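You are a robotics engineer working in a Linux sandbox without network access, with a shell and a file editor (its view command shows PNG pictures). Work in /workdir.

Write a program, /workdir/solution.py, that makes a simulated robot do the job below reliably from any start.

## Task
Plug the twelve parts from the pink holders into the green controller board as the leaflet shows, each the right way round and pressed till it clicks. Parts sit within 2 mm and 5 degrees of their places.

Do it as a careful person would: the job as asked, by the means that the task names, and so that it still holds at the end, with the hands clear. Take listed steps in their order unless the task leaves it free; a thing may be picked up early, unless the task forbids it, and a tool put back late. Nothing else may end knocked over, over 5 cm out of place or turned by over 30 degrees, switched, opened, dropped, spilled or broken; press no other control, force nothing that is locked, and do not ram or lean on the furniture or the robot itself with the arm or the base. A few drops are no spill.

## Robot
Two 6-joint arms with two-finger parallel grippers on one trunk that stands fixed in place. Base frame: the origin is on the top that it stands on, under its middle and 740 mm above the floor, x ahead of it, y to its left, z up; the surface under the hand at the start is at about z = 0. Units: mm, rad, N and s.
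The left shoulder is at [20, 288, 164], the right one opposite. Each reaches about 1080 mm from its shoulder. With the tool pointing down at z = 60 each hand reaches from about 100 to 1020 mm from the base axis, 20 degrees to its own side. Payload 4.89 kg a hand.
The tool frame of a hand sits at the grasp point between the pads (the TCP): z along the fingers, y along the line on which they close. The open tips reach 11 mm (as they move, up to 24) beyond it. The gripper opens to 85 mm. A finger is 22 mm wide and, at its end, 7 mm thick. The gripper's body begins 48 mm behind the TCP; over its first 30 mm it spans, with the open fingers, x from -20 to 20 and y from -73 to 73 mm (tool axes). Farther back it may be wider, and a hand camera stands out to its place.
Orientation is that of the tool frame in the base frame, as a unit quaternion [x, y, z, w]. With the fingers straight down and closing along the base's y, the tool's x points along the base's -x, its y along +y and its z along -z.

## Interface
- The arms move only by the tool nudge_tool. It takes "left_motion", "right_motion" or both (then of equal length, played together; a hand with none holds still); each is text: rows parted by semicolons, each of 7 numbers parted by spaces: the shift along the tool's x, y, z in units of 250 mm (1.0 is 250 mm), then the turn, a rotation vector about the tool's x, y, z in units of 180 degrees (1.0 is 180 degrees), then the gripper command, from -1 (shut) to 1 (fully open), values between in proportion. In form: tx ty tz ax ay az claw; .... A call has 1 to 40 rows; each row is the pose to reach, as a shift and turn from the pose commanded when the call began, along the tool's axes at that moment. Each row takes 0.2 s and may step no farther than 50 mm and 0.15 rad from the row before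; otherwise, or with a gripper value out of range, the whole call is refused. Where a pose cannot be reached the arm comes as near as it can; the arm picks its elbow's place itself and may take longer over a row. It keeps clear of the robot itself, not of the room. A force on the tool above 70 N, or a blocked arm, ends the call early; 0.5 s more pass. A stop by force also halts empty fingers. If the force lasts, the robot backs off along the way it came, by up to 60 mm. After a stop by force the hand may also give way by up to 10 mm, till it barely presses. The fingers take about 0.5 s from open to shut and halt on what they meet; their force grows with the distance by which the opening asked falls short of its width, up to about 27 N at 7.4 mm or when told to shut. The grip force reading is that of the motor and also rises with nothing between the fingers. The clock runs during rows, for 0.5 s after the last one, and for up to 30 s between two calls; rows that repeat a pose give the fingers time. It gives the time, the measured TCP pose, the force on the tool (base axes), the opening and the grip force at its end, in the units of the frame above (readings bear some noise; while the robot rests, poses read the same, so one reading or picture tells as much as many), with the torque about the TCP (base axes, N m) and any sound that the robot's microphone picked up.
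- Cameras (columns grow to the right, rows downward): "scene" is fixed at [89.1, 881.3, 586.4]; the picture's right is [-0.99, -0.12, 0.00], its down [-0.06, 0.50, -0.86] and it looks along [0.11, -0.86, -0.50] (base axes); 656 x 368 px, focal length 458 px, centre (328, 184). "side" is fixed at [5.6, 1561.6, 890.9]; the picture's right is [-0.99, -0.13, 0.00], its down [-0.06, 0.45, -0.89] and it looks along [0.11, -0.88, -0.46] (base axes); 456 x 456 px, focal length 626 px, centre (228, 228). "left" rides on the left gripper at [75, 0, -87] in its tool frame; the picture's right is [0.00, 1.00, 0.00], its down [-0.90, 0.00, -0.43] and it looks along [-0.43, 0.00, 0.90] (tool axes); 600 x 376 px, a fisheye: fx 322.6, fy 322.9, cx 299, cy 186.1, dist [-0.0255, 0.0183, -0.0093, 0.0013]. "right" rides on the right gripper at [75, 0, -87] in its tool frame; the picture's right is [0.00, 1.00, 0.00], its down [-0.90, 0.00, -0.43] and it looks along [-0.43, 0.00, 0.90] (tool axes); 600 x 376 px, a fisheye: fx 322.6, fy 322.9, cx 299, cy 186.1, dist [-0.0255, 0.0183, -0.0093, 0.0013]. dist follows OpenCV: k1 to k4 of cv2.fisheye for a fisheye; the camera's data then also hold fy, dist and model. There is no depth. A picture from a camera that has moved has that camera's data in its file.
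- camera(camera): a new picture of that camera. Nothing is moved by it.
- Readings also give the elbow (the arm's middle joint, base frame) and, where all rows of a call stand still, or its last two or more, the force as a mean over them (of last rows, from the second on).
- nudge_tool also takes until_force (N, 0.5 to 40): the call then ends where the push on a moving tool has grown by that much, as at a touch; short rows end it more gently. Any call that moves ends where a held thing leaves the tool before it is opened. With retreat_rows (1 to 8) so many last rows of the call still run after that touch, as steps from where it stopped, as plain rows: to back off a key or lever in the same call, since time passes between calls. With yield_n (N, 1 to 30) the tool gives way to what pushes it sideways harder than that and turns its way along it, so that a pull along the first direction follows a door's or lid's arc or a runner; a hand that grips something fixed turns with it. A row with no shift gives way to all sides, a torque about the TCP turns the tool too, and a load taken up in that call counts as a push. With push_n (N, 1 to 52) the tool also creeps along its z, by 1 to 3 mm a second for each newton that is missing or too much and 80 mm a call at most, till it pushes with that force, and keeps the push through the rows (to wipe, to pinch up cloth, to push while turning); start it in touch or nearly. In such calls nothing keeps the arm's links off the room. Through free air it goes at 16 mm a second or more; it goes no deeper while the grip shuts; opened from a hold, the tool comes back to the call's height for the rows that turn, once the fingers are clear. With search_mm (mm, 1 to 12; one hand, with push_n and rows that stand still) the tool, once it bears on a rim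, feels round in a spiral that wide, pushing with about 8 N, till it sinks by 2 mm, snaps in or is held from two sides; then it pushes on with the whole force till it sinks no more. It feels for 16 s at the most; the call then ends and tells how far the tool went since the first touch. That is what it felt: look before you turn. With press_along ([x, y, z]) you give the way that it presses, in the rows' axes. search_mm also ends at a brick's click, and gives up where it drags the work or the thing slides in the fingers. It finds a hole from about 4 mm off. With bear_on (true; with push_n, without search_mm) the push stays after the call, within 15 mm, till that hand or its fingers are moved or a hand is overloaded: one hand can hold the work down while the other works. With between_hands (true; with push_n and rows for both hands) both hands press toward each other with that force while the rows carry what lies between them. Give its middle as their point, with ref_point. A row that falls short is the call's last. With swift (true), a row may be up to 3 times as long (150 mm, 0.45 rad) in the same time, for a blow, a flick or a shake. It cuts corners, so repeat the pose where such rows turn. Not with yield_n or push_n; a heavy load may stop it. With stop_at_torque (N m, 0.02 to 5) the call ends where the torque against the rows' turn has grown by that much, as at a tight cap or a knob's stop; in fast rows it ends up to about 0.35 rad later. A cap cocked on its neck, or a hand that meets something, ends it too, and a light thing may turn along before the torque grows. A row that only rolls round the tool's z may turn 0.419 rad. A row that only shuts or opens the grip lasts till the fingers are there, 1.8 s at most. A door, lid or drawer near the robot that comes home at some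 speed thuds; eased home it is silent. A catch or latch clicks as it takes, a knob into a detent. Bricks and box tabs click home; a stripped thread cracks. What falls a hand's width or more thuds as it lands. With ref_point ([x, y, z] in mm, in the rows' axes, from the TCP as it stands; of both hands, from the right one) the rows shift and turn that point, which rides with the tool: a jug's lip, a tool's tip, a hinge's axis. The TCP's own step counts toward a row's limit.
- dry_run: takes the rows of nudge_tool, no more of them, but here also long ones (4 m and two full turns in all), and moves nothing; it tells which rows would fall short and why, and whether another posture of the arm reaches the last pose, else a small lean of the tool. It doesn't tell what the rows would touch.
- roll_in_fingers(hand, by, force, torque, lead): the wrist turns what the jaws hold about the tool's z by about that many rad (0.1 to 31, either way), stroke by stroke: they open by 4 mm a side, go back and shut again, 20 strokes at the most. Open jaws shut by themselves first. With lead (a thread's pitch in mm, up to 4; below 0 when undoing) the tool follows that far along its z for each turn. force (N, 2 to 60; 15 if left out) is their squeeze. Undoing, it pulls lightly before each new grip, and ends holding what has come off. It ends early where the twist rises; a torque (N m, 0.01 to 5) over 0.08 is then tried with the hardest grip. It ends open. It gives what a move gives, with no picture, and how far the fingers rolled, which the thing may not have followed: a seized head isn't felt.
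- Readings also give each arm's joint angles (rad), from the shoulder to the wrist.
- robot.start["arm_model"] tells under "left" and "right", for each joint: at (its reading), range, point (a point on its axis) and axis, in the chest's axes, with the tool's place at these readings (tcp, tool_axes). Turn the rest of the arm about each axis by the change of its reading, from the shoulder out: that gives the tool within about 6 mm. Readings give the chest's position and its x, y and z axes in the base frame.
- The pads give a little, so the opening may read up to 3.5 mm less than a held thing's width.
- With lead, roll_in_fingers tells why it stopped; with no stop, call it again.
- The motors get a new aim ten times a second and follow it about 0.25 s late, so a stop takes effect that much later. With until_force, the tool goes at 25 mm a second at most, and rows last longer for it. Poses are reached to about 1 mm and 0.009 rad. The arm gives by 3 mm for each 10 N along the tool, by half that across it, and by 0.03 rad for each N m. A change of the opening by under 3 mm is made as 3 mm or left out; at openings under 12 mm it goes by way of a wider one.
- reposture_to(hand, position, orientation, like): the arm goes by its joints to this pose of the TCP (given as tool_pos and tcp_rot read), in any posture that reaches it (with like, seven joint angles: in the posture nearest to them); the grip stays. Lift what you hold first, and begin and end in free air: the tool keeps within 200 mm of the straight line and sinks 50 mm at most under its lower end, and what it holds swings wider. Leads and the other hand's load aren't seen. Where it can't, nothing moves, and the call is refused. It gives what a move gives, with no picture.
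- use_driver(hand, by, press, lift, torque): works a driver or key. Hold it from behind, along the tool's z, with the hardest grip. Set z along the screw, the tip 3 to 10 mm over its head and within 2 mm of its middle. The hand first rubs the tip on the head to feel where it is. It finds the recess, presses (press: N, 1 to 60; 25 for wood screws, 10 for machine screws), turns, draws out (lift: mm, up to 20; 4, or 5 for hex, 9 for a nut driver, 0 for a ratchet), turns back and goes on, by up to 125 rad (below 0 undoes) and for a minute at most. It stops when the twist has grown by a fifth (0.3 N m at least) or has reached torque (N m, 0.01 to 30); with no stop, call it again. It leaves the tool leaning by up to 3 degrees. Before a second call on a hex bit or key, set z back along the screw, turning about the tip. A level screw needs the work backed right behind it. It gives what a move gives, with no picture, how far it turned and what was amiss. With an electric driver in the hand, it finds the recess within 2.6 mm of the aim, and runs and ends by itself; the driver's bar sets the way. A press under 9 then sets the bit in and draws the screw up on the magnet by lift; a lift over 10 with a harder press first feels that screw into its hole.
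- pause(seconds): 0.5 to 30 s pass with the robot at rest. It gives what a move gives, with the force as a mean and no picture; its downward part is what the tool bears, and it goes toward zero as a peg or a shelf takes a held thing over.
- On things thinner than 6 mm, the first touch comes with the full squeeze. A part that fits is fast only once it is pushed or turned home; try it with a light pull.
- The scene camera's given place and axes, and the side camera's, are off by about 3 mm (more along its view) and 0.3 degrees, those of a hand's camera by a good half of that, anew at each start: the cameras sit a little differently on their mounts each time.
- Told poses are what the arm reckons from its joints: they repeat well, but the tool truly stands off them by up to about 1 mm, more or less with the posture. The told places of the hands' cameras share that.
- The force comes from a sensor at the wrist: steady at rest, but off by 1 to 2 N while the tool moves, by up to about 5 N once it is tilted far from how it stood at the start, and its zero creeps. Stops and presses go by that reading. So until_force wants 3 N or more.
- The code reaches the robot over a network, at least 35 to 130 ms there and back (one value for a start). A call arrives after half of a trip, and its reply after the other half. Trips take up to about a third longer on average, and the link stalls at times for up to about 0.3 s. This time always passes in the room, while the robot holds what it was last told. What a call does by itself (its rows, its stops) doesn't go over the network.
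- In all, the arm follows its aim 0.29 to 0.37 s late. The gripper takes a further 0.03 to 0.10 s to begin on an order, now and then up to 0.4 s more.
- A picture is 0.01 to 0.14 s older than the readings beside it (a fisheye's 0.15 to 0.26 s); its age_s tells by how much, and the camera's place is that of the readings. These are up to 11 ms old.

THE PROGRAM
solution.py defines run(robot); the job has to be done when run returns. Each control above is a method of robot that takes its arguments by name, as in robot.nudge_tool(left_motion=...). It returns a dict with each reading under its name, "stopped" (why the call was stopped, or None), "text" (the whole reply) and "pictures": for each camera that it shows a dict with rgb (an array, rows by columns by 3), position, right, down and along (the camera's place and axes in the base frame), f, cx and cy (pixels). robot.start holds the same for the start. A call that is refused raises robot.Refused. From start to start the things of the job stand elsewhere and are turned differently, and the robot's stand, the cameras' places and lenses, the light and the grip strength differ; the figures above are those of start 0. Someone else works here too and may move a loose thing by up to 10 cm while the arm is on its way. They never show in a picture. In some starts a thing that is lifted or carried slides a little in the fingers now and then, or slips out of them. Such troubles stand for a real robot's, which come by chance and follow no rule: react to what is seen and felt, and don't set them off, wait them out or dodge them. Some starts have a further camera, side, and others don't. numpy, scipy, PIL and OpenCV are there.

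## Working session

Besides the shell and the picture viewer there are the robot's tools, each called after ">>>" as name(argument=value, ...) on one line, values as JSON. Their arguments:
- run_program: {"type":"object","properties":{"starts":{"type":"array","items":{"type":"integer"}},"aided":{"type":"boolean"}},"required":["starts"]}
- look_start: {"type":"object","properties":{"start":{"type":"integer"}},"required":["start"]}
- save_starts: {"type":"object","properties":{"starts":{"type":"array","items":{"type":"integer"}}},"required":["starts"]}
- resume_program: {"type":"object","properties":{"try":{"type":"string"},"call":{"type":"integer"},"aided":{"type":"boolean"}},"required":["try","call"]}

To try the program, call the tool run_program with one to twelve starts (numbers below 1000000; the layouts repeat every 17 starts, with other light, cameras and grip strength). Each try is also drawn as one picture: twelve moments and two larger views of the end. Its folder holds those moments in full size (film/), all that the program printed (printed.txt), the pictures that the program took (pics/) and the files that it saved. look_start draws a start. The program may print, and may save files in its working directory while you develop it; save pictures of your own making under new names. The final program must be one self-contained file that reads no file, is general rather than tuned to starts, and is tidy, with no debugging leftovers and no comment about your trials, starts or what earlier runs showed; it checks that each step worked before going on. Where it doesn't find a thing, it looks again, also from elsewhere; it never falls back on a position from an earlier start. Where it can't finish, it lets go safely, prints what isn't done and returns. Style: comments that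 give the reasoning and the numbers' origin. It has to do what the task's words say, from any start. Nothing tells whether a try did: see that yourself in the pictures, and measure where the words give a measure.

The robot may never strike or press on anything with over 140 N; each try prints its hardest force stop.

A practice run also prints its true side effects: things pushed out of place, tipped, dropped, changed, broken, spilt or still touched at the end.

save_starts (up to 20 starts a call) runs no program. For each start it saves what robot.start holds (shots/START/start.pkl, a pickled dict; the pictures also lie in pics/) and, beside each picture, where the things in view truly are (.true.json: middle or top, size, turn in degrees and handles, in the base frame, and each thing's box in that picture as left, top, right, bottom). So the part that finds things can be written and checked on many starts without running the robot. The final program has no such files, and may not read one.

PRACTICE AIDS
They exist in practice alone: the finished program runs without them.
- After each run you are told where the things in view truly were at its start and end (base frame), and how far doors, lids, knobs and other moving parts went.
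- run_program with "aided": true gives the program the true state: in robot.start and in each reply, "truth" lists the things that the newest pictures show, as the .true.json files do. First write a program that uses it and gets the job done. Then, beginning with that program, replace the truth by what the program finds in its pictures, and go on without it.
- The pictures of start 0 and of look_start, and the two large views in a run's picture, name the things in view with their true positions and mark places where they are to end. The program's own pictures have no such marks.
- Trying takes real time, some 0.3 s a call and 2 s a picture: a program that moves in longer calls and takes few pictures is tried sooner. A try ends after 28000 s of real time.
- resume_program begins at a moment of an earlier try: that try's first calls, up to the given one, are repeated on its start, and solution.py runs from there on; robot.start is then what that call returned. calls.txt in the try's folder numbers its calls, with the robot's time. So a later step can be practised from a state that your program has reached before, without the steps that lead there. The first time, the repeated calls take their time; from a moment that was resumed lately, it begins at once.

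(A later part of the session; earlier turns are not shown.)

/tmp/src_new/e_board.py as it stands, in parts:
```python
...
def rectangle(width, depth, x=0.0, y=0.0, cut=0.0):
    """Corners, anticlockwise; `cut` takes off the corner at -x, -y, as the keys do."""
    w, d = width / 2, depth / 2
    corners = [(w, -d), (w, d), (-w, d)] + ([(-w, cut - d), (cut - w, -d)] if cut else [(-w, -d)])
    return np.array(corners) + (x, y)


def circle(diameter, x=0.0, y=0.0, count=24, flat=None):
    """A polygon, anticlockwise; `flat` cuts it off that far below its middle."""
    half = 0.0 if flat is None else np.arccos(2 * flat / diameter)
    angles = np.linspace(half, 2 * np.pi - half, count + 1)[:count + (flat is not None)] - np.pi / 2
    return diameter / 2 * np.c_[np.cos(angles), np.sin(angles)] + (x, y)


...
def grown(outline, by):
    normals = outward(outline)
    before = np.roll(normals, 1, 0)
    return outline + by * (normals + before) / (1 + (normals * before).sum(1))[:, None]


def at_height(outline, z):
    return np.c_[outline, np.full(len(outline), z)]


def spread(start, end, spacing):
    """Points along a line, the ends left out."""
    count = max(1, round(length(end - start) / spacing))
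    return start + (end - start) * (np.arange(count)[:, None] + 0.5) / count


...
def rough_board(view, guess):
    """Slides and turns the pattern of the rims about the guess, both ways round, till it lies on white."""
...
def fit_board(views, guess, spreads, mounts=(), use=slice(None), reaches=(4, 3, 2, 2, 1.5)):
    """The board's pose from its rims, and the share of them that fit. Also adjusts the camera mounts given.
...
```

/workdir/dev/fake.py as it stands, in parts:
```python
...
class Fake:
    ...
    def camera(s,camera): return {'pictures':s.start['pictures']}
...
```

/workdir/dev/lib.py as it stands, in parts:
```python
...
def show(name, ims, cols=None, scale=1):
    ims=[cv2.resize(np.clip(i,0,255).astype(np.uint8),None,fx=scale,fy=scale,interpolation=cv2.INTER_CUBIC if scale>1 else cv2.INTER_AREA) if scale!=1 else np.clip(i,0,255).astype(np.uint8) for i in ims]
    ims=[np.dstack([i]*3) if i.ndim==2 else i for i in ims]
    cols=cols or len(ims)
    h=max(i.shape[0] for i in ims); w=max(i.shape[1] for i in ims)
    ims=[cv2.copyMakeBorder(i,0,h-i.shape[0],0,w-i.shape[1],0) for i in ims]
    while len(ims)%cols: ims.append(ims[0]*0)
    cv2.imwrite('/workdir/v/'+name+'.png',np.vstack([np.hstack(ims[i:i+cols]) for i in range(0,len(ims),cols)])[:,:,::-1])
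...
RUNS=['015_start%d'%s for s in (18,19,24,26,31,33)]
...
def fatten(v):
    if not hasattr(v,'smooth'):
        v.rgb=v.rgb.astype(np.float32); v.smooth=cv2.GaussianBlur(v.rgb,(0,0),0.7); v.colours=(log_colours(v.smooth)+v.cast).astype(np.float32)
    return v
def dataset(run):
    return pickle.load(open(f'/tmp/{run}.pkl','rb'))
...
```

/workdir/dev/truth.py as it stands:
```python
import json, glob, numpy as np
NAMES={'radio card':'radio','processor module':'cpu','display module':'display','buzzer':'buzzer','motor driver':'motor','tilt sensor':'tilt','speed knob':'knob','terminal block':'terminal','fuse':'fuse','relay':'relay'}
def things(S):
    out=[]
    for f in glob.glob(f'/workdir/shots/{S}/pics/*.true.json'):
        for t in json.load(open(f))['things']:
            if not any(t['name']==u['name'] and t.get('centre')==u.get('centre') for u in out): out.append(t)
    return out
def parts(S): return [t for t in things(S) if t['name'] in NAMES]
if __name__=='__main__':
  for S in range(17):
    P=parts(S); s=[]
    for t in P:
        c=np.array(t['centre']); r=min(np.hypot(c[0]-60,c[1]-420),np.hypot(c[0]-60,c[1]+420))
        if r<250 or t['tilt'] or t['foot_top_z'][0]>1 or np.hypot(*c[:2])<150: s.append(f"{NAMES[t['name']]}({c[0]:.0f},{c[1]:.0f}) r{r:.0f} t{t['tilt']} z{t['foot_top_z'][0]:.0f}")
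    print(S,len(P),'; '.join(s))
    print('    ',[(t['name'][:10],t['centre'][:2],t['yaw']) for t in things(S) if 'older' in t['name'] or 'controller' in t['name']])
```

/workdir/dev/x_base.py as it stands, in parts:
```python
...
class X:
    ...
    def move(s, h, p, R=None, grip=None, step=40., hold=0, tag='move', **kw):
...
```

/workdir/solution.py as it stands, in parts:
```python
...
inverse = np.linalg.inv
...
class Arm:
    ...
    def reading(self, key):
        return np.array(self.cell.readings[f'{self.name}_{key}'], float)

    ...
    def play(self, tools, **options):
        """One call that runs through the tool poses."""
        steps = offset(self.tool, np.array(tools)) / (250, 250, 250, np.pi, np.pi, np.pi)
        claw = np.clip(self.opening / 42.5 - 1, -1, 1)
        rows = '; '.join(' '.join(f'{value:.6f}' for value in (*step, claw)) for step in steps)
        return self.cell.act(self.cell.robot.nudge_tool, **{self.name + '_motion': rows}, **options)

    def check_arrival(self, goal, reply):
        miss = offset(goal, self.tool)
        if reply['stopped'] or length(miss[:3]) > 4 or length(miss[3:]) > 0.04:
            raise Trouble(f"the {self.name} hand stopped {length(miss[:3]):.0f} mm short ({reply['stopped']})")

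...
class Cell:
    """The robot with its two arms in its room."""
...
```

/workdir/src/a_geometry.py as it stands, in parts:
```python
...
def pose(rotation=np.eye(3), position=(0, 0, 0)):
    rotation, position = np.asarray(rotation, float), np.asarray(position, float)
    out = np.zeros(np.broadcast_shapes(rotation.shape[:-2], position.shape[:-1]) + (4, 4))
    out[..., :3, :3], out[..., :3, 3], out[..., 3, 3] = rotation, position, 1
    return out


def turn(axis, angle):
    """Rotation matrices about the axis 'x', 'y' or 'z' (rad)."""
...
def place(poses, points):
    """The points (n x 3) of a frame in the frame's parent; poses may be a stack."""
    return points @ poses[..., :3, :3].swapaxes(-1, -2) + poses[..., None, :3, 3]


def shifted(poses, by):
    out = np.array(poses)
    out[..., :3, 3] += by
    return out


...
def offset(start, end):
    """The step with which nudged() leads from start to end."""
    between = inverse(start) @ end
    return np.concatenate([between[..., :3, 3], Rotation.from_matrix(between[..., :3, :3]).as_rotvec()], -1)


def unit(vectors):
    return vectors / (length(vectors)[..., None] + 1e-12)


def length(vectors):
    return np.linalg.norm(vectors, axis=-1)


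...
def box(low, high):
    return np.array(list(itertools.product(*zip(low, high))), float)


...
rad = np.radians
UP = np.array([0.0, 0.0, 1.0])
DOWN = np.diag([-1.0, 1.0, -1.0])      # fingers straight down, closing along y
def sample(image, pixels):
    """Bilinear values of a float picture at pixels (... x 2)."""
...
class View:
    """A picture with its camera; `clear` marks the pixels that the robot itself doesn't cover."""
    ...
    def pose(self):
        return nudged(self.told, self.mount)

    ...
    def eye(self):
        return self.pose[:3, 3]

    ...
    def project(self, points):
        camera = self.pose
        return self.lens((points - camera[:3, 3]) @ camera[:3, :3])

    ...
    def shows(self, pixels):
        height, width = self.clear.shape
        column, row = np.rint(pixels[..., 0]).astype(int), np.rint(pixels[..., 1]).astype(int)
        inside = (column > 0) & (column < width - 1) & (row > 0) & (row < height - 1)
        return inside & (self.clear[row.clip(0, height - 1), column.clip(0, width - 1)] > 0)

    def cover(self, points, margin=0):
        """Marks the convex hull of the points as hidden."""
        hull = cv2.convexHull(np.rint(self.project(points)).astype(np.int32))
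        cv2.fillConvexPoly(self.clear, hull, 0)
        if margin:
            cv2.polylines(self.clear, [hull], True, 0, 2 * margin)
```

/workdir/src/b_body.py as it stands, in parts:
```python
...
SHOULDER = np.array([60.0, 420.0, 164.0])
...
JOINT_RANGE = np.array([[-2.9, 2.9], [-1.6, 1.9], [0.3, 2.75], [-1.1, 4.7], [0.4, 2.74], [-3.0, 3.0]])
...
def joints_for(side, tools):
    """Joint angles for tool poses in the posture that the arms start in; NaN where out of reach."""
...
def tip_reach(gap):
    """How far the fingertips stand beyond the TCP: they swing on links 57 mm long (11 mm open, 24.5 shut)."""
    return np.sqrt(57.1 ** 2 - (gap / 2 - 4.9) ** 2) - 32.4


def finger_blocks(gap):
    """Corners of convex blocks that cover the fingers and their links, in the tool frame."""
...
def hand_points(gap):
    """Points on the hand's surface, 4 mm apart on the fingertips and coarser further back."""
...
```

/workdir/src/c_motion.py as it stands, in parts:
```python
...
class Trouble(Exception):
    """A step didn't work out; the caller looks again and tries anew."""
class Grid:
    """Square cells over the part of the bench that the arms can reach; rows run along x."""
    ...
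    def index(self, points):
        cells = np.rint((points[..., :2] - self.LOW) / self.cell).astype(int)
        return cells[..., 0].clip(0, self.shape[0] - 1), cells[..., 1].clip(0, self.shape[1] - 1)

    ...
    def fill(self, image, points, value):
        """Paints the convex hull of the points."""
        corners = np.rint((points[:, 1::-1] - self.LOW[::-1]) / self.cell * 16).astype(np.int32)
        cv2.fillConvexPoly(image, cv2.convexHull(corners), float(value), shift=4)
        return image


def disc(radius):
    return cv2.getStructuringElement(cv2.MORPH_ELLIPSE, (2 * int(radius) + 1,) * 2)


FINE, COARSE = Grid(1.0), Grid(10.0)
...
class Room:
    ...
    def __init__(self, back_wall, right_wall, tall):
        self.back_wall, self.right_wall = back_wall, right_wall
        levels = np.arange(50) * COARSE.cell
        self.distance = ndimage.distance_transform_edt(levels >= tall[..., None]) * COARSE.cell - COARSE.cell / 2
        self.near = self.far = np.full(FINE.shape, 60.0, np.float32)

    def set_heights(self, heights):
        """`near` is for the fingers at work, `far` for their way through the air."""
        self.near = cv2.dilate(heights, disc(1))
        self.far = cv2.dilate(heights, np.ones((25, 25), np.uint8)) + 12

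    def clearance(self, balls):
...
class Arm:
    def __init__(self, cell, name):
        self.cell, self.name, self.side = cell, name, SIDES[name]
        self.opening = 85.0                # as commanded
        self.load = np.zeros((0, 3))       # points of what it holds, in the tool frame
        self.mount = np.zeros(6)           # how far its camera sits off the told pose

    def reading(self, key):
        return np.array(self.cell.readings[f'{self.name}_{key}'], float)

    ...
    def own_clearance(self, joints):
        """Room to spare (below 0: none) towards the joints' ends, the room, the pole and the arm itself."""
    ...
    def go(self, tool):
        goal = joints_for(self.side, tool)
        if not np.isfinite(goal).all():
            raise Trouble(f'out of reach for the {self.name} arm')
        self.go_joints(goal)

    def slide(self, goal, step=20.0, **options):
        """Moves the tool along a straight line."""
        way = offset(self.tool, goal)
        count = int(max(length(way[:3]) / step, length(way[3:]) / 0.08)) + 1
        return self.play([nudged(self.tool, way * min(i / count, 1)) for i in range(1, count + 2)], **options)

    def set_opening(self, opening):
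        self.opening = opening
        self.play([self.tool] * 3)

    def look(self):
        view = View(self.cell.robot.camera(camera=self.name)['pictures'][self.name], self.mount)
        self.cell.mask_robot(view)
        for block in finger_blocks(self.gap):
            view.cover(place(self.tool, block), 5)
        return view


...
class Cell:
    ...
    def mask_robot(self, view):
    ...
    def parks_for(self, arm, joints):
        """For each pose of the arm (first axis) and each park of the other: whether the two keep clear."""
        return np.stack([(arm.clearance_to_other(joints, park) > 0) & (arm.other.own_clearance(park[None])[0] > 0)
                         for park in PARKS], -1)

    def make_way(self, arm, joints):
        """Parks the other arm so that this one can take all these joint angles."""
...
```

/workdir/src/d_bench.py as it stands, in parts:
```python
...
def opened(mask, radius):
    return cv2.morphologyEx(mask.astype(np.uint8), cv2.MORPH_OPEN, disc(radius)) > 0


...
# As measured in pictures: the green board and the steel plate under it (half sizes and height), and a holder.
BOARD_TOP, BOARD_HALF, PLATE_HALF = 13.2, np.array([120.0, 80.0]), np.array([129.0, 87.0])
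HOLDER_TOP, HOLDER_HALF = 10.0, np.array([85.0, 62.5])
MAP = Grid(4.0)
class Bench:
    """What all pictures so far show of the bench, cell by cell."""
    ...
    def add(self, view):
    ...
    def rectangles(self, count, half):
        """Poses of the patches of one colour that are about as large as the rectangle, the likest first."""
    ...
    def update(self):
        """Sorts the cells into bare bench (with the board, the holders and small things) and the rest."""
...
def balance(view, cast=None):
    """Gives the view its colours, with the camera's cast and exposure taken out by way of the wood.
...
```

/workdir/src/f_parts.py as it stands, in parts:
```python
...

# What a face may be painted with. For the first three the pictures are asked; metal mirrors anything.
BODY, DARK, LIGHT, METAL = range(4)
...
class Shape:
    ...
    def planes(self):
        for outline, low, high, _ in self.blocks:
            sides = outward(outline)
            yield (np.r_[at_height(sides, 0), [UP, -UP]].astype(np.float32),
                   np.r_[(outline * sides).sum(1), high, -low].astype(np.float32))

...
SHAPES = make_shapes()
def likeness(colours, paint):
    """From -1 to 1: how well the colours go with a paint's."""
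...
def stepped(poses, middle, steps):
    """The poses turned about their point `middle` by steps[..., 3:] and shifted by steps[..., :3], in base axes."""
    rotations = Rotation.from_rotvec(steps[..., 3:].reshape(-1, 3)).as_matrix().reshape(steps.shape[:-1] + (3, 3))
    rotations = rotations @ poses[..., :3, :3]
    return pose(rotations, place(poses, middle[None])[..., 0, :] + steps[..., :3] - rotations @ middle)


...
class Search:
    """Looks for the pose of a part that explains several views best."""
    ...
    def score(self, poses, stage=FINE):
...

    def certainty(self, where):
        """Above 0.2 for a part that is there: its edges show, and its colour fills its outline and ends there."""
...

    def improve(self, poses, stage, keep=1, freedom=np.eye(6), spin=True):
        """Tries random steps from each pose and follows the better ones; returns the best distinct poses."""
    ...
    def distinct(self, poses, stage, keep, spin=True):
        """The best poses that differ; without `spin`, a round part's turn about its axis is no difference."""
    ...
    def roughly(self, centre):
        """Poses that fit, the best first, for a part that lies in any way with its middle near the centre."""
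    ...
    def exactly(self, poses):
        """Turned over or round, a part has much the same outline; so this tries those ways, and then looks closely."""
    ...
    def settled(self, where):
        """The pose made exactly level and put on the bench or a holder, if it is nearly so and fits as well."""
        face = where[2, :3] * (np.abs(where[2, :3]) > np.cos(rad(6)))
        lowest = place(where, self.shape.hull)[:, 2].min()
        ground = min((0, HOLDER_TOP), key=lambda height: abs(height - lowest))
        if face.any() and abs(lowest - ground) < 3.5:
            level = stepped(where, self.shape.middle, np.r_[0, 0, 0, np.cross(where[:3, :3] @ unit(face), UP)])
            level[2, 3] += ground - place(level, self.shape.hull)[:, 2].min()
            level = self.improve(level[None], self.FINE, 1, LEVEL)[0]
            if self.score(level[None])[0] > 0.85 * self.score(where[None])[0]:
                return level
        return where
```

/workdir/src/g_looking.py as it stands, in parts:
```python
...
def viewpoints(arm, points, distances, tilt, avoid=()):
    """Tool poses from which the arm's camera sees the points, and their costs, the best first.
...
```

```bash
cd /workdir; python - <<'E'
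s=open('src/f_parts.py').read()
s=s.replace("np.cos(rad(6)))","np.cos(rad(9)))").replace("> 0.85 * self.score","> 0.8 * self.score")
open('src/f_parts.py','w').write(s)
s=open('src/c_motion.py').read()
s=s.replace('''        self.near = self.far = np.full(FINE.shape, 60.0, np.float32)

    def set_heights(self, heights):
        """`near` is for the fingers at work, `far` for their way through the air."""
        self.near = cv2.dilate(heights, disc(1))
        self.far = cv2.dilate(heights, np.ones((25, 25), np.uint8)) + 12
''','''        self.near = self.wary = self.far = np.full(FINE.shape, 60.0, np.float32)

    def set_heights(self, heights, possible):
        """Fingers at work must stay over `near` and had better stay over `wary`; in the air they stay over `far`."""
        self.near = cv2.dilate(heights, disc(1))
        self.wary = cv2.dilate(np.maximum(heights, possible), disc(4))
        self.far = cv2.dilate(self.wary, np.ones((17, 17), np.uint8)) + 12
''')
open('src/c_motion.py','w').write(s)
E
cat > src/h_finding.py <<'E'


# ---------------------------------------------------------------- finding the parts

SPOTS = Grid(3.0)
COUNTS = {kind: [socket[0] for socket in SOCKETS].count(kind) for kind in SHAPES}


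class Part:
    def __init__(self, kind, where, certainty):
        self.kind, self.shape, self.pose, self.certainty = kind, SHAPES[kind], where, certainty
        self.examined = False      # seen from close by, and not touched since
        self.failed = []           # tool poses with which it couldn't be gripped

    @property
    def middle(self):
        return place(self.pose, self.shape.middle[None])[0]


def colour_patches(views, kinds, allowed):
    """For each kind, the middles of the patches of its colour, the likeliest first."""
    points = SPOTS.points(14)
    # What no picture shows counts as of every colour, so that the rim of the unseen doesn't stand out.
    shares, seen = np.full((len(kinds),) + SPOTS.shape, 0.01), np.full(SPOTS.shape, 0.01)
    for view in views:
        steep = unit(view.eye - points)[..., 2]
        near = steep > 0.45
        pixels = view.project(points[near])
        weight = view.shows(pixels) * (400 * steep[near] / length(view.eye - points[near])) ** 4
        colours = sample(view.colours, pixels)
        seen[near] += weight
        for share, kind in zip(shares, kinds):
            share[near] += weight * likeness(colours, SHAPES[kind].colour).clip(0)
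    patches = {}
    for share, kind in zip(shares / seen, kinds):
        # A patch of a part's size stands out from what is round it; the board and its plate don't.
        peaks = cv2.GaussianBlur(share, (0, 0), 2) - 0.8 * cv2.GaussianBlur(share, (0, 0), 7)
        found = (peaks == cv2.dilate(peaks, disc(7))) & (peaks > 0.1) & allowed & (seen > 0.05)
        patches[kind] = points[found][np.argsort(-peaks[found])]
    return patches


def best_views(views, centre, count):
    """The nearest views that show most of a part at the centre."""
    around = centre + box((-12, -12, 0), (12, 12, 8))
    showing = [view for view in views if view.shows(view.project(around)).mean() > 0.7 and unit(view.eye - centre)[2] > 0.4]
    return sorted(showing, key=lambda view: length(view.eye - centre))[:count]


def find_parts(views, wanted, allowed, taken):
    """Up to wanted[kind] parts of each kind, where `allowed` and not at the points `taken`."""
    def is_free(point):
        return all(length((point - other)[:2]) > 14 for other in taken)

    guesses, found, taken = [], [], list(taken)
    for kind, centres in colour_patches(views, list(wanted), allowed).items():
        for centre in list(filter(is_free, centres))[:wanted[kind] + 5]:
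            if best_views(views, centre, 1):
                search = Search(SHAPES[kind], best_views(views, centre, 3), centre)
                where = search.improve(search.roughly(centre), search.FINE)[0]
                guesses.append(Part(kind, where, search.certainty(where)))
    # Greys and blacks look alike, so each place goes to the kind that is surest of it.
    for part in sorted(guesses, key=lambda part: -part.certainty):
        if part.certainty > 0.1 and is_free(part.middle) and [p.kind for p in found].count(part.kind) < wanted[part.kind]:
            found.append(part)
            taken.append(part.middle)
    return found
E
cat > src/i_grips.py <<'E'


# ---------------------------------------------------------------- choosing grips

PAD_WIDTH, PAD_LENGTH = 22.0, 36.0
HOVER = 45.0      # how far over a grip the hand stops to look, and how far it lifts


class Grips:
    """Ways to hold a part by two opposite sides of its body: tool poses in its frame, widths, and costs."""

    def __init__(self, shape):
        rows, centre = [], UP * (shape.bottom + shape.top) / 2
        for heading in np.linspace(0, 2 * np.pi, 16 if shape.is_round else 4, endpoint=False):
            along, width = shape.half if abs(np.cos(heading)) > 0.5 else shape.half[::-1]
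            # A round body gives each pad a line to press on; it holds as well as a strip 14 mm wide.
            along, gain = (1.0, 7.0) if shape.is_round else (along, 1.0)
            face = np.stack(np.meshgrid(spread(np.array([-along]), np.array([along]), 1), 0,
                                        spread(centre[2:] * 0 + shape.bottom, centre[2:] * 0 + shape.top, 0.5)),
                            -1).reshape(-1, 3) - centre
            for lean in rad([-8, 8, -22, 22, *range(-165, 181, 15)]):
                axes = turn('y', lean) @ DOWN
                x, _, z = (face @ axes).T
                for aside in (0, -5, 5, -10, 10):
                    between = np.abs(x - aside) < PAD_WIDTH / 2
                    for depth in (4.5, 6.5, 8, 10.5, 13, 16) if between.any() else ():
                        tip = z[between].min() - 0.25 + depth
                        touched = face[between & (z < tip) & (z > tip - PAD_LENGTH)]
                        area = 0.5 * gain * len(touched)
                        if area > 35 and tip < z.max() + 8:
                            cost = 200 / area + 8 / depth + (touched[:, 0].mean() / 5) ** 2 + abs(aside) / 8
                            tcp = centre + axes @ (aside, 0, tip - tip_reach(2 * width))
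                            rows.append((pose(turn('z', heading)) @ pose(axes, tcp), 2 * width, cost, lean))
        self.tools, self.widths, self.costs, self.leans = map(np.array, zip(*rows))


GRIPS = {kind: Grips(shape) for kind, shape in SHAPES.items()}


def hover_over(tools, height=HOVER):
    """The tool drawn back the steepest way along which the pads keep their planes."""
    closing = tools[..., :3, 1]
    return shifted(tools, height * unit(UP - closing * closing[..., 2:]))


def room_costs(room, tools, widths, play):
    """How near fingers that open by `play` a side come to things on the bench; inf where they would touch."""
    costs = np.where((tools[:, 2, 2] < -0.4) & (np.abs(tools[:, 2, 1]) < 0.6), 0.0, np.inf)
    for width in np.unique(widths):
        for gap, height in ((width + 2 * play, 0), (width, 0), (width + 2 * play, 8), (width + 2 * play, 20)):
            some = np.nonzero(np.isfinite(costs) & (widths == width))[0]
            points = place(hover_over(tools[some], height), hand_points(gap))
            cells = FINE.index(points)
            # Only the fingertips may come as near as a millimetre.
            over = points[..., 2] - np.where(hand_points(gap)[:, 2] < -20, 6, 1)
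            worry = (room.wary[cells] + 0.5 - over).max(1).clip(0, 4) * 0.7
            costs[some] = np.where((over > room.near[cells]).all(1), np.maximum(costs[some], worry), np.inf)
    return costs


def arm_costs(arm, tools, costs, most=400):
    """Adds what it takes the arm to come down to the cheapest of these tool poses; inf where it can't."""
    joints = joints_for(arm.side, np.array([tools, hover_over(tools), shifted(tools, HOVER * UP)]))
    costs = np.where(((joints > JOINT_RANGE[:, 0]) & (joints < JOINT_RANGE[:, 1])).all((0, 2))
                     & (np.ptp(joints, axis=0).max(-1) < 0.6), costs, np.inf)
    out = np.full(len(tools), np.inf)
    for some in np.array_split(np.argsort(costs)[:np.isfinite(costs).sum()], 1 + len(tools) // 150):
        clearance = arm.own_clearance(joints[:, some]).min(0)
        some, clearance = some[clearance > 0], clearance[clearance > 0]
        if len(some):
            parks = (arm.cell.parks_for(arm, joints[0, some]) & arm.cell.parks_for(arm, joints[1, some])).any(1)
            out[some] = np.where(parks, costs[some] + 1.5 * np.exp(-clearance / 8), np.inf)
        if np.isfinite(out).sum() > most:
            break
    return out


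class Move:
    """One pick and where it leads: into the socket, or to a better place on the bench."""

    def __init__(self, cost, arm, grip, width, play, goal, plugs):
        self.cost, self.arm, self.grip, self.width, self.play, self.goal, self.plugs = (
            cost, arm, grip, width, play, goal, plugs)


def plugging_costs(arm, grips, seat):
    """Leaning grips push less straight, so they are for sockets that can't be reached otherwise."""
    costs = np.where(np.abs(grips.leans) < rad(31), (grips.leans / rad(11)) ** 2, np.inf)
    some = np.isfinite(costs)
    costs[some] += room_costs(arm.cell.room, seat @ grips.tools[some], grips.widths[some], 3.5)
    return arm_costs(arm, seat @ grips.tools, costs)


def picking_costs(arm, grips, where, failed=()):
    """For each grip the cost of taking the part with it, and by how much the fingers can open round it."""
    tools = where @ grips.tools
    plays = np.array([5.0, 2.5])
    room = np.array([room_costs(arm.cell.room, tools, grips.widths, play) + 10 / play - 2 for play in plays])
    costs = grips.costs + room.min(0) + 3 * (1 + tools[:, 2, 2]) + 6 * tools[:, 2, 1] ** 2
    for tool in failed:
        miss = offset(tool, tools)
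        costs += 5 * np.exp(-(length(miss[:, :3]) / 6) ** 2 - (length(miss[:, 3:]) / 0.4) ** 2)
    return arm_costs(arm, tools, costs), plays[room.argmin(0)]


def resting_poses(shape, spots):
    """Poses on the bench at the spots, upright and on each side, and what each still costs afterwards."""
    sides = turn('x', np.pi / 2) @ turn('z', np.linspace(0, 2 * np.pi, 16 if shape.is_round else 4, endpoint=False))
    for faces, cost in ((np.eye(3)[None], 0), (sides, 9)):
        for spot, face in itertools.product(spots, faces):
            rotations = turn('z', np.arange(12) * np.pi / 6) @ face
            poses = pose(rotations, spot - rotations @ shape.middle)
            poses[:, 2, 3] -= place(poses, shape.hull)[..., 2].min(1)
            yield poses, cost


def plan_move(cell, part, seats, spots):
    """The best way to bring the part to one of the seats, or nearer to that by way of one of the spots."""
    grips = GRIPS[part.kind]
    plugging = {arm: np.array([plugging_costs(arm, grips, seat) for seat in seats]) for arm in cell.arms}
    picking = {arm: picking_costs(arm, grips, part.pose, part.failed) for arm in cell.arms}
    moves = []

    def offer(arm, costs, goals, plugs):
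        goal, i = np.unravel_index(costs.argmin(), costs.shape)
        if np.isfinite(costs[goal, i]):
            moves.append(Move(costs[goal, i], arm, grips.tools[i], grips.widths[i], picking[arm][1][i], goals[goal], plugs))

    def second_pick(poses):
        costs = []
        for arm in cell.arms:
            onward = plugging[arm].min(0) + grips.costs
            some = np.argsort(onward)[:12]
            costs.append(arm_costs(arm, (poses[:, None] @ grips.tools[some]).reshape(-1, 4, 4),
                                   np.tile(onward[some], len(poses))).reshape(len(poses), -1).min(1))
        return np.min(costs, 0)

    for arm in cell.arms:
        offer(arm, picking[arm][0] + plugging[arm], seats, True)
    least = min(costs.min() for costs, _ in picking.values()) + SETTING_DOWN
    for poses, later in resting_poses(part.shape, spots):
        if moves and min(move.cost for move in moves) < least + later + 3:
            break
        onward = second_pick(poses) if later == 0 else np.full(len(poses), later + SETTING_DOWN)
        for arm in cell.arms:
            tools = poses[:, None] @ grips.tools
            usable = np.isfinite(picking[arm][0]) & np.isfinite(onward)[:, None] & (tools[..., 2, 2] < -0.4)
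            if usable.any():
                costs = np.full(usable.shape, np.inf)
                costs[usable] = arm_costs(arm, tools[usable], (picking[arm][0] + onward[:, None])[usable] + room_costs(
                    cell.room, tools[usable], np.tile(grips.widths, (len(poses), 1))[usable], 5), 20)
                offer(arm, costs + SETTING_DOWN + 3 * (1 + tools[..., 2, 2]), poses, False)
    if not moves:
        raise Trouble(f'no way to grip the {part.kind}')
    return min(moves, key=lambda move: move.cost)


SETTING_DOWN = 2.0
E
cat > src/j_scene.py <<'E'


# ---------------------------------------------------------------- what is where

def patch(centre, half):
    """Points over a piece of the bench."""
    return np.array([(centre[0] + a * half[0], centre[1] + b * half[1], 10)
                     for a in np.linspace(-1, 1, 5) for b in np.linspace(-1, 1, 5)])


class Scene:
    """What the robot knows of the bench, the board and the parts, and how it looks for more."""

    def __init__(self, cell):
        self.cell, self.bench = cell, Bench()
        self.board = None
        self.loose, self.plugged = [], []
        self.mistaken = []      # places that looked like a part from afar, but not from close by

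    def see(self, points, distances, tilt=0.0, avoid=(), arms=None):
        """A view of the points from a hand, or None if no hand gets there."""
        options = [(cost, tool, arm) for arm in arms or self.cell.arms
                   for cost, tool in viewpoints(arm, points, distances, tilt, avoid)]
        for _, tool, arm in sorted(options, key=lambda option: option[0])[:4]:
            try:
                self.cell.make_way(arm, joints_for(arm.side, tool)[None])
                if arm.opening < 85:
                    arm.set_opening(85)
                arm.go(tool)
            except Trouble as trouble:
                print('   see:', trouble)
                continue
            return arm.look()

    def first_look(self):
        """The start's pictures give the walls, so that the hands can go up for a view of the whole."""
        cell, pictures = self.cell, self.cell.robot.start['pictures']
        for arm in cell.arms:
            arm.frame = arm.view(pictures[arm.name])
            self.bench.add(arm.frame)
        fixed = View(pictures['scene'])
        cell.mask_robot(fixed)
        balance(fixed)
        self.bench.add(fixed)
        self.bench.update()
        room = self.bench.room()
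        cell.room.back_wall, cell.room.right_wall = room.back_wall, room.right_wall
        for arm in cell.arms:
            arm.slide(shifted(arm.tool, UP * max(350 - arm.tool[2, 3], 0)), 40)
        # The board is likely to be in the middle of the bench's right part; if not, all along it is tried.
        for y in (room.right_wall + 600, 0, -400, 400):
            self.map_bench(patch((370, y), (130, 300)), [430, 480, 530])
            if self.bench.board is not None:
                return
        raise Trouble('no board in sight')

    def map_bench(self, points, distances):
        view = self.see(points, distances)
        if view:
            self.bench.add(view)
            # The leaflet's pictures of the board are green too, but smaller and further back.
            boards = [where for where in self.bench.rectangles(self.bench.green, BOARD_HALF) if where[0, 3] < 600]
            self.bench.board = boards[0] if boards else self.bench.board
            self.bench.update()
            self.cell.room = self.bench.room()
        return [view] if view else []

    def survey(self):
        """Views of all of the bench round the board."""
        centre, views = self.bench.board[:2, 3], []
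        for y_near, y_far in ((110, 340), (-110, -340)):
            for step in ((100, y_far), (100, y_near), (-150, y_near), (-150, y_far)):
                views += self.map_bench(patch(centre + step, (110, 130)), [320, 370, 430])
        return views

    def measure_board(self, views):
        """The board's pose, and with it how the hands' cameras sit, from views with the hands turned about."""
        guess, close = self.bench.board, []
        for arm in self.cell.arms:
            own = []
            for tilt in rad([0, 30, 30]):
                own += filter(None, [self.see(patch(guess[:2, 3], (60, 90)), [190, 230, 280, 350], tilt, own, [arm])])
            close += own
        for view in sorted(close + views, key=lambda view: length(view.eye - guess[:3, 3]))[:4]:
            self.board, share = fit_board(close + views, rough_board(view, guess), (5, 5, 0.3, 0.03),
                                          [arm.mount for arm in self.cell.arms], reaches=(5, 4, 3, 2, 2, 1.5, 1.5))
            if share > 0.3:
                self.bench.board = self.board
                return close
        raise Trouble("the board's sockets weren't recognised")

    def seats(self, index):
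        """The poses in which a part sits right in this socket."""
        kind, x, y = SOCKETS[index]
        shape = SHAPES[kind]
        return self.board @ pose(turn('z', np.arange(shape.turns) * np.pi), (x, y, RIM_TOP - shape.bottom))

    def map_heights(self, without=None):
        """Tells the room how high things stand, leaving out one part."""
        bench = self.bench
        heights = np.where(bench.flat, 0, 60).astype(np.float32)[MAP.index(FINE.points())]
        possible = np.zeros_like(heights)
        prisms = []
        for holder in bench.holders:
            prisms.append((heights, place(holder, at_height(rectangle(*2 * HOLDER_HALF), HOLDER_TOP))))
            prisms.append((possible, place(holder, at_height(rectangle(*2 * HOLDER_HALF - 20), HOLDER_TOP + 6))))
        if self.board is None:
            prisms.append((heights, place(bench.board, at_height(rectangle(*2 * PLATE_HALF), SHAFT_TOP))))
        else:
            outlines = [(rectangle(*2 * PLATE_HALF), PLATE_TOP), (rectangle(*2 * BOARD_HALF), BOARD_TOP + 1)]
            for kind, x, y in SOCKETS:
                outlines += ([(rectangle(17, 17, x, y), RIM_TOP), (circle(6, x, y), SHAFT_TOP)] if kind == 'knob' else
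                             [(grown(PLUGS[kind], PLAY + RIM_WIDTH) + (x, y), RIM_TOP)])
            prisms += [(heights, place(self.board, at_height(*outline))) for outline in outlines]
        for part in self.loose + self.plugged:
            if part is not without:
                prisms += [(heights, place(part.pose, corners)) for corners in part.shape.corners]
                if not part.examined:
                    prisms.append((possible, place(part.pose, part.shape.hull * 1.15)))
        for image, corners in sorted(prisms, key=lambda prism: prism[1][:, 2].max()):
            FINE.fill(image, corners, corners[:, 2].max())
        self.cell.room.set_heights(np.maximum(heights, 60 * ~bench.flat[MAP.index(FINE.points())]).astype(np.float32),
                                   possible)

    def free_spots(self, near):
        """A few places on bare bench with room all round, handy for the arms and near a point."""
        points = MAP.points()
        bare = (self.cell.room.wary[FINE.index(points)] < 1) & (self.bench.wood > 0.6 * self.bench.seen)
        free = ndimage.distance_transform_edt(bare) * MAP.cell
        shoulder = np.min([length(points[..., :2] - SHOULDER[:2] * (1, side)) for side in (1, -1)], 0)
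        costs = np.where(free > 32, length(points - near) / 150 + (90 - free).clip(0) / 15 + (340 - shoulder).clip(0) / 40
                         + (150 - points[..., 0]).clip(0) / 40, np.inf)
        spots = []
        while len(spots) < 5 and np.isfinite(costs.min()):
            spots.append(points.reshape(-1, 3)[costs.argmin()].copy())
            costs[length(points - spots[-1]) < 100] = np.inf
        return spots

    def find(self, views):
        """Looks in the views for the parts that aren't accounted for."""
        known = self.loose + self.plugged
        wanted = {kind: count - [part.kind for part in known].count(kind) for kind, count in COUNTS.items()}
        shaft = place(self.board, np.array([(x, y, RIM_TOP) for kind, x, y in SOCKETS if kind == 'knob']))
        self.loose += find_parts(views, {kind: count for kind, count in wanted.items() if count > 0},
                                 opened(self.bench.flat, 2)[MAP.index(SPOTS.points())],
                                 [part.middle for part in known] + self.mistaken + list(shaft))
        self.map_heights()

    def examine(self, part):
        """Measures the part's pose from close by; False if it isn't there."""
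        views, arms, centre = [], None, part.middle
        for tilt in rad([0, 40, 40, 50]):
            view = self.see(centre + box((-20, -20, -10), (20, 20, 12)), [130, 145, 165, 190, 230], tilt, views, arms)
            if view is None:
                break
            views.append(view)
            arms = [view.arm]
            if len(views) == 1:
                continue
            search = Search(part.shape, views, centre)
            poses = search.exactly(search.roughly(centre))
            part.pose = search.settled(poses[0])
            part.certainty, centre = search.certainty(part.pose), part.middle
            # Another view is taken while a pose that would call for another grip fits nearly as well.
            upright = poses[0, 2, 2] > 0.7
            rivals = length(poses[:, :3, 2] - poses[0, :3, 2]) > 0.5
            if upright and part.shape.turns == 1:
                rivals |= length(poses[:, :3, 0] - poses[0, :3, 0]) > 0.5
            scores = search.score(poses)
            lead = scores[0] - scores[rivals].max(initial=0)
            print(f'   examine {part.kind} n{len(views)} {part.middle.round(1)} z {part.pose[2, 2]:.2f} c {part.certainty:.2f} lead {lead:.2f}')
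            if part.certainty < 0.1 or part.certainty > 0.25 and lead > 0.08 and (upright or len(views) > 2):
                break
        part.examined = len(views) > 1 and part.certainty > 0.2
        return part.examined
E
python - <<'E'
s=open('/workdir/src/c_motion.py').read()
s=s.replace('''    def look(self):
        view = View(self.cell.robot.camera(camera=self.name)['pictures'][self.name], self.mount)
        self.cell.mask_robot(view)
        for block in finger_blocks(self.gap):
            view.cover(place(self.tool, block), 5)
        return view
''','''    def view(self, picture):
        view = View(picture, self.mount)
        view.arm = self
        self.cell.mask_robot(view)
        for block in finger_blocks(self.gap):
            view.cover(place(self.tool, block), 4)
        self.cast = balance(view, self.cast)
        return view

    def look(self):
        return self.view(self.cell.robot.camera(camera=self.name)['pictures'][self.name])
''').replace('''        self.mount = np.zeros(6)           # how far its camera sits off the told pose
''','''        self.mount = np.zeros(6)           # how far its camera sits off the told pose
        self.cast = None                   # its camera's colour cast
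        self.frame = None                  # a view with the fingers open, which tells what they cover
''')
open('/workdir/src/c_motion.py','w').write(s)
s=open('/workdir/src/d_bench.py').read()
s=s.replace("HOLDER_TOP, HOLDER_HALF =","PLATE_TOP = 8.0\nHOLDER_TOP, HOLDER_HALF =")
open('/workdir/src/d_bench.py','w').write(s)
E
cd dev; cat > t6.py <<'E'
from lib import *
for k,g in GRIPS.items(): print(k,len(g.costs),g.costs.min().round(2))
sets,V,b=dataset(RUNS[4]); V=[fatten(v) for v in V if 'board' in v.tag]+[fatten(v) for e in sets for v in e[2]]
# plate and holder heights: look at the edges from the side
ims=[]
for v in V[:6]: ims.append(v.rgb)
show('a',ims,3)
for z in np.arange(0,13,1.):
  best=[]
  for hx,hy in [(a,c) for a in np.arange(124,132,.5) for c in np.arange(84,90,.5)]:
    P=np.concatenate([spread(p,q,6) for p,q in zip(at_height(rectangle(2*hx,2*hy),z),np.roll(at_height(rectangle(2*hx,2*hy),z),-1,0))]); N=np.where(np.abs(np.abs(P[:,:1])-hx)<.01,np.sign(P)*(1,0,0),np.sign(P)*(0,1,0))
    s=[]
    for v in V[:6]:
        a,c=v.project(place(b.board,P-.4*N)),v.project(place(b.board,P+.4*N)); m=v.shows(a)
        s+=list((sample(v.colours,a)-sample(v.colours,c))[m][:,2])
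    best.append((np.mean(s),hx,hy))
  print(z,np.array(max(best)))
E
time python t6.py
```

```text
radio 2824 1.43
cpu 2800 1.43
display 2792 1.43
buzzer 11936 1.52
tilt 2856 1.46
knob 12416 1.34
motor 2840 1.43
fuse 2932 1.04
relay 3020 1.08
terminal 2972 1.11
0.0 [  0.05 131.5   87.5 ]
1.0 [  0.06 131.5   87.  ]
2.0 [  0.09 131.5   86.5 ]
3.0 [  0.12 131.5   86.5 ]
4.0 [  0.15 131.5   86.  ]
5.0 [  0.16 131.5   85.5 ]
6.0 [  0.15 131.5   85.5 ]
7.0 [  0.14 131.    84.5 ]
8.0 [  0.12 130.5   84.  ]
9.0 [  0.09 130.5   84.  ]
10.0 [  0.07 130.    86.  ]
11.0 [  0.07 130.    86.  ]
12.0 [  0.07 129.5   86.  ]
real	0m4.779s
user	0m5.678s
sys	0m0.331s
```

View /workdir/v/a.png

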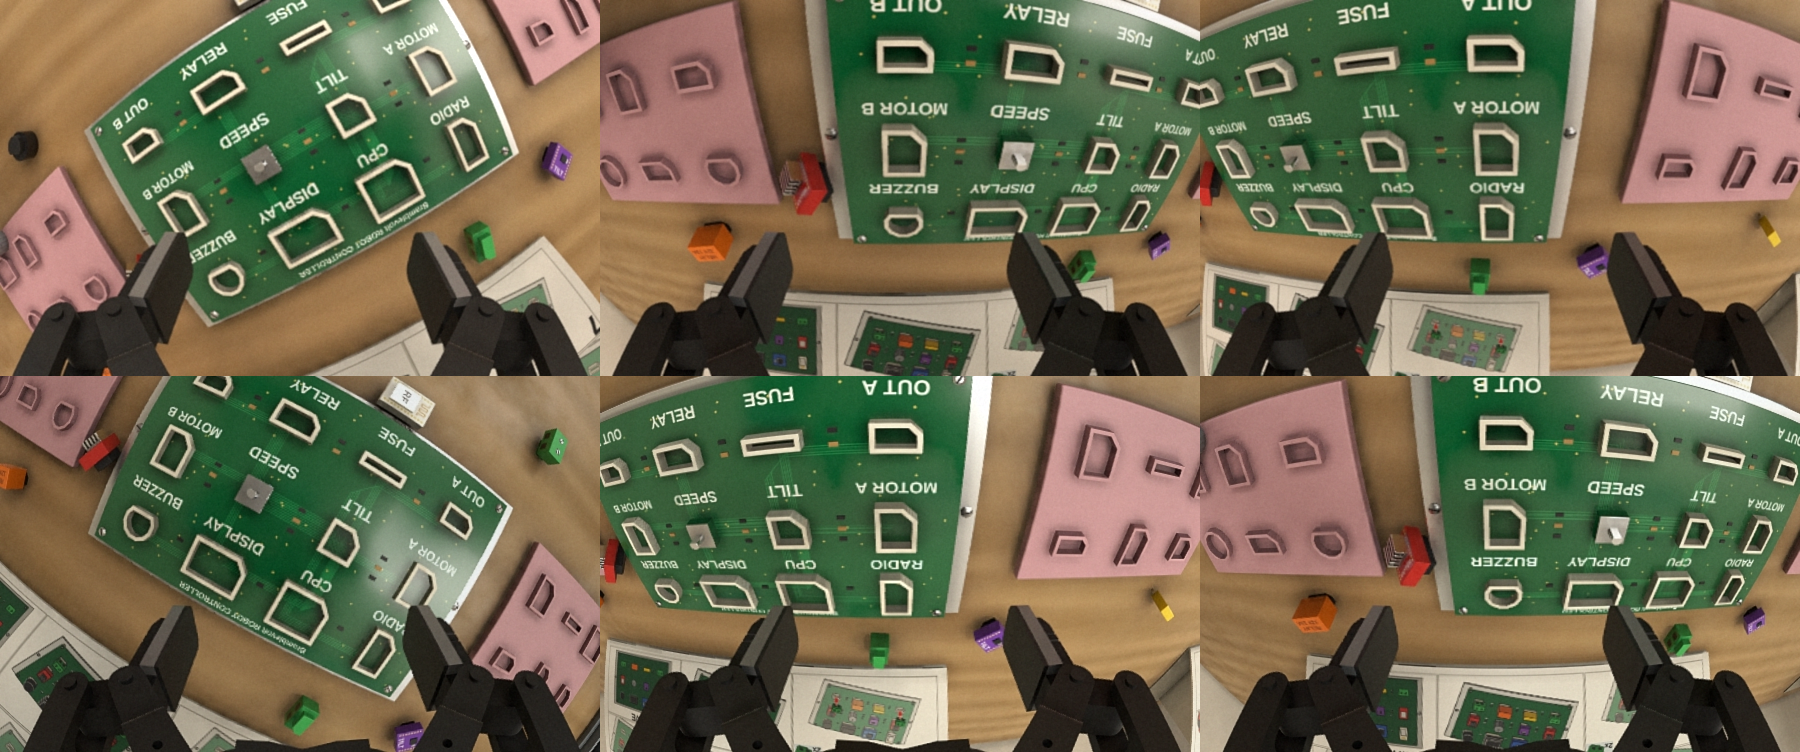

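```bash
cd /workdir; sed -i 's/np.array(\[129.0, 87.0\])/np.array([132.0, 86.0])/; s/PLATE_TOP = 8.0/PLATE_TOP = 6.0/' src/d_bench.py
cat > src/k_handling.py <<'E'


# ---------------------------------------------------------------- handling the parts

class Lost(Trouble):
    """The part isn't where it was thought to be."""


def in_tool_axes(tool, sizes):
    """The freedom, for Search.improve, of shifts and turns of these sizes along the tool's axes."""
    return np.kron(np.eye(2), tool[:3, :3]) * sizes


class Hand:
    """One arm's work on one part."""

    def __init__(self, scene, part, move):
        self.scene, self.cell, self.part, self.move, self.arm = scene, scene.cell, part, move, move.arm
        self.held = None      # the part's pose in the tool frame

    def come_over(self, tool, hover):
        self.cell.make_way(self.arm, joints_for(self.arm.side, np.array([tool, hover])))
        self.arm.go(hover)

    def pick(self):
        arm, part, move = self.arm, self.part, self.move
        self.come_over(part.pose @ move.grip, hover_over(part.pose @ move.grip))
        if arm.opening < 85:
            arm.set_opening(85)
        # A last look: the part may have been moved, and from here the arm's own errors are those of the grip.
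        search = Search(part.shape, [arm.look()], part.middle)
        where = search.improve(search.improve(part.pose[None], search.CLOSE, 1, LEVEL * 0.7), search.FINE, 1, LEVEL)[0]
        print(f'   hover c {search.certainty(where):.2f} {offset(part.pose, where).round(2)}')
        if search.certainty(where) < 0.15 or length(offset(part.pose, where) * (1, 1, 1, 30, 30, 30)) > 5:
            raise Lost(f'the {part.kind} has moved')
        part.pose = where
        tool = where @ move.grip
        part.examined = False
        part.failed.append(tool)
        arm.opening = move.width + 2 * move.play
        arm.slide(hover_over(tool, 30))
        arm.slide(hover_over(tool, 16))
        reply = arm.slide(tool, until_force=7)
        print('   down', offset(tool, arm.tool).round(2), reply['stopped'])
        if length(offset(tool, arm.tool)[:3]) > 2:
            raise Trouble(f'the fingers met something beside the {part.kind}')
        arm.set_opening(0)
        print(f'   gap {arm.gap:.1f} of {move.width} force', arm.reading('force'), arm.reading('grasp_force'))
        self.held = inverse(arm.tool) @ where
        self.held[1, 3] = inverse(move.grip)[1, 3]      # the pads have centred it
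        self.held[:3, :3] = move.grip[:3, :3].T
        self.check_grip()
        arm.load = place(self.held, part.shape.hull)
        lifted = shifted(arm.tool, HOVER * UP)
        arm.check_arrival(lifted, arm.slide(lifted, 10))
        self.check_grip()
        part.failed.clear()

    def check_grip(self):
        # The pads give, so the opening may read up to 3.5 mm less than the width.
        if not -4 < self.arm.gap - self.move.width < 2.5:
            raise Lost(f'the fingers stand {self.arm.gap:.0f} mm apart, which is not the {self.part.kind}')

    def measure_hold(self, view):
        """Finds how the part sits in the fingers: it may have slid along the pads or turned between them."""
        shape, tool = self.part.shape, self.arm.tool
        expected = tool @ self.held
        spreads = np.array([3, 0.6, 1.5, 0.02, 0.08, 0.2 if shape.is_round else 0.02])

        def prior(poses):
            between = inverse(tool) @ poses
            shift = (place(between, shape.middle[None]) - place(self.held, shape.middle[None]))[:, 0]
            twist = Rotation.from_matrix(between[:, :3, :3] @ self.held[:3, :3].T).as_rotvec()
            return -0.025 * np.log1p((np.c_[shift, twist] / spreads) ** 2).sum(1)

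        search = Search(shape, [view], place(expected, shape.middle[None])[0], prior)
        freedom = in_tool_axes(tool, (1, 0.4, 1, 0.2, 1, 1 if shape.is_round else 0.3))
        steps = search.random.normal(0, 1, (300, 6)) * spreads * (1.5, 0.5, 3, 0.5, 2.5, 0.7) @ np.kron(np.eye(2), tool[:3, :3]).T
        poses = np.r_[expected[None], search.distinct(stepped(expected, shape.middle, steps), search.CLOSE, 15)]
        where = search.improve(search.improve(poses, search.CLOSE, 4, freedom), search.FINE, 1, freedom)[0]
        before, self.held = self.held, inverse(tool) @ where
        print(f'   held c {search.certainty(where):.2f}', (place(self.held, shape.middle[None]) - place(before, shape.middle[None]))[0].round(2),
              np.degrees(Rotation.from_matrix(self.held[:3, :3] @ before[:3, :3].T).as_rotvec()).round(1))
        if search.certainty(where) < 0.12:
            raise Trouble(f"the {self.part.kind} isn't seen in the fingers")

    def carry(self, goal):
        """Brings the part over the goal, and returns a view from there."""
        tool = goal @ inverse(self.held)
        self.come_over(tool, shifted(tool, HOVER * UP))
        self.check_grip()
        self.part.pose = goal
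        self.arm.slide(shifted(tool, 20 * UP))
        view = self.arm.look()
        self.measure_hold(view)
        view.cover(place(self.arm.tool @ self.held, self.part.shape.hull), 3)
        return view

    def let_go(self, play):
        arm = self.arm
        self.part.pose = arm.tool @ self.held
        arm.set_opening(self.move.width + 2 * play)
        self.held, arm.load = None, np.zeros((0, 3))
        arm.slide(hover_over(arm.tool), 10)

    def set_down(self):
        arm, goal = self.arm, self.move.goal
        self.carry(goal)
        tool = goal @ inverse(self.held)
        arm.slide(shifted(tool, 6 * UP))
        reply = arm.slide(shifted(tool, -3 * UP), 1.5, until_force=4)
        print('   set down', (arm.tool[:3, 3] - tool[:3, 3]).round(1), reply['stopped'])
        self.let_go(5)

    def plug(self, index):
        arm, scene, part = self.arm, self.scene, self.part
        view = self.carry(self.move.goal)
        near = length(RIM_POINTS[:, :2] - SOCKETS[index][1:]) < 85
        near &= ~np.isin(RIM_OWNERS, [other.index for other in scene.plugged])
        for other in scene.plugged:
            view.cover(place(other.pose, other.shape.hull), 2)
        board, share = fit_board([view], scene.board, (1, 1, 0.1, 0.002), use=near, reaches=(4, 3, 2, 1.5))
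        print(f'   board {share:.2f}', offset(scene.board, board).round(2))
        seat = board @ inverse(scene.board) @ self.move.goal
        tool = seat @ inverse(self.held)
        entry = SHAFT_TOP - RIM_TOP if part.kind == 'knob' else part.shape.bottom
        arm.slide(shifted(tool, (entry + 2.5) * UP))
        print('   aim', offset(tool, arm.tool).round(2))
        reply = arm.play([arm.tool] * 5, push_n=30, search_mm=3, press_along=list(-tool[2, :3]))
        print('   push', (arm.tool[:3, 3] - tool[:3, 3]).round(2), arm.reading('force'), reply.get('sound'), reply['stopped'])
        print('   ', [line for line in reply['text'].split('\n') if not line.startswith(('left_', 'right_', 'chest', 'time'))])
        self.let_go(3.5)
        part.index, part.pose, part.examined = index, seat, True
        return True
E
cat > src/z_run.py <<'E'


# ---------------------------------------------------------------- the job

def step(scene, index):
    """One pick for the socket; True once its part is plugged in."""
    kind = SOCKETS[index][0]
    seats = scene.seats(index)
    part = min((part for part in scene.loose if part.kind == kind), key=lambda part: length(part.middle - seats[0, :3, 3]))
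    if not part.examined and not scene.examine(part):
        raise Lost(f'no {kind} there')
    scene.map_heights(without=part)
    move = plan_move(scene.cell, part, seats, scene.free_spots(seats[0, :3, 3]))
    print(f'   move {move.arm.name} cost {move.cost:.1f} plugs {move.plugs} width {move.width} play {move.play}',
          'lean %.0f' % np.degrees(np.arccos(-move.grip[2, 2])), 'tilt %.0f' % np.degrees(np.arccos(-(part.pose @ move.grip)[2, 2].clip(-1, 1))))
    hand = Hand(scene, part, move)
    hand.pick()
    if move.plugs:
        hand.plug(index)
        scene.loose.remove(part)
        scene.plugged.append(part)
    else:
        hand.set_down()
    scene.map_heights()
    return move.plugs


def run(robot):
    scene = Scene(Cell(robot))
    scene.first_look()
    views = scene.survey()
    scene.map_heights()
    scene.find(views + scene.measure_board(views))
    print('found', [(part.kind, *part.middle.round().tolist(), round(float(part.certainty), 2)) for part in scene.loose])
    for index in range(len(SOCKETS)):
        print(SOCKETS[index], scene.cell.readings['time_s'])
        for _ in range(4):
            try:
                if step(scene, index):
                    break
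            except Trouble as trouble:
                print('TROUBLE', trouble)
                for arm in scene.cell.arms:
                    if arm.tool[2, 3] < 70:
                        arm.set_opening(arm.gap + 8)
                        arm.load = np.zeros((0, 3))
                        arm.slide(shifted(arm.tool, 60 * UP))
E
cat > dev/r_wrap.py <<'E'


import pickle, time, resource, builtins, sys, traceback
np.set_printoptions(precision=2, suppress=True, linewidth=200)
_out=open('out.txt','w')
def print(*a): 
    builtins.print(f'[{len(Logged.log)-1}]',*a,file=_out,flush=True)
class Logged:
    """dev: records every call"""
    log=[]
    def __init__(s, robot):
        s.r=robot; s.start=robot.start; s.Refused=robot.Refused; s.f=open('log.pkl','wb'); s.add('start',{},robot.start)
    def add(s,name,k,r):
        s.log.append(0); r=dict(r)
        if name not in('start','camera'): r.pop('pictures',None)
        pickle.dump((name+':'+'/'.join(f.name for f in traceback.extract_stack()[-8:-2] if f.name not in('act','play','run','_run','<module>')),k,r),s.f); s.f.flush()
    def __getattr__(s, name):
        f=getattr(s.r,name)
        def call(**k):
            r=f(**k); s.add(name,k,r); return r
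        return call
_run=run
def run(robot):
    t0=time.time()
    try: _run(Logged(robot))
    except BaseException: print(traceback.format_exc()); raise
    finally: print('real',round(time.time()-t0),'cpu',round(time.process_time()),'MB',resource.getrusage(0).ru_maxrss//1024)
E
cat > dev/build.py <<'E'
import glob, sys
# usage: build.py [extra dev file ...]  -> solution.py
parts=[open(f).read() for f in sorted(glob.glob('/workdir/src/[a-z]_*.py'))]
parts+=[open(f).read() for f in sys.argv[1:]]
open('/workdir/solution.py','w').write(''.join(parts))
E
python dev/build.py dev/r_wrap.py; python -c "
import time;t=time.time();exec(open('solution.py').read());import builtins;builtins.print(time.time()-t,resource.getrusage(0).ru_maxrss//1024)"; rm out.txt
```

```text
2.4182677268981934 200
```

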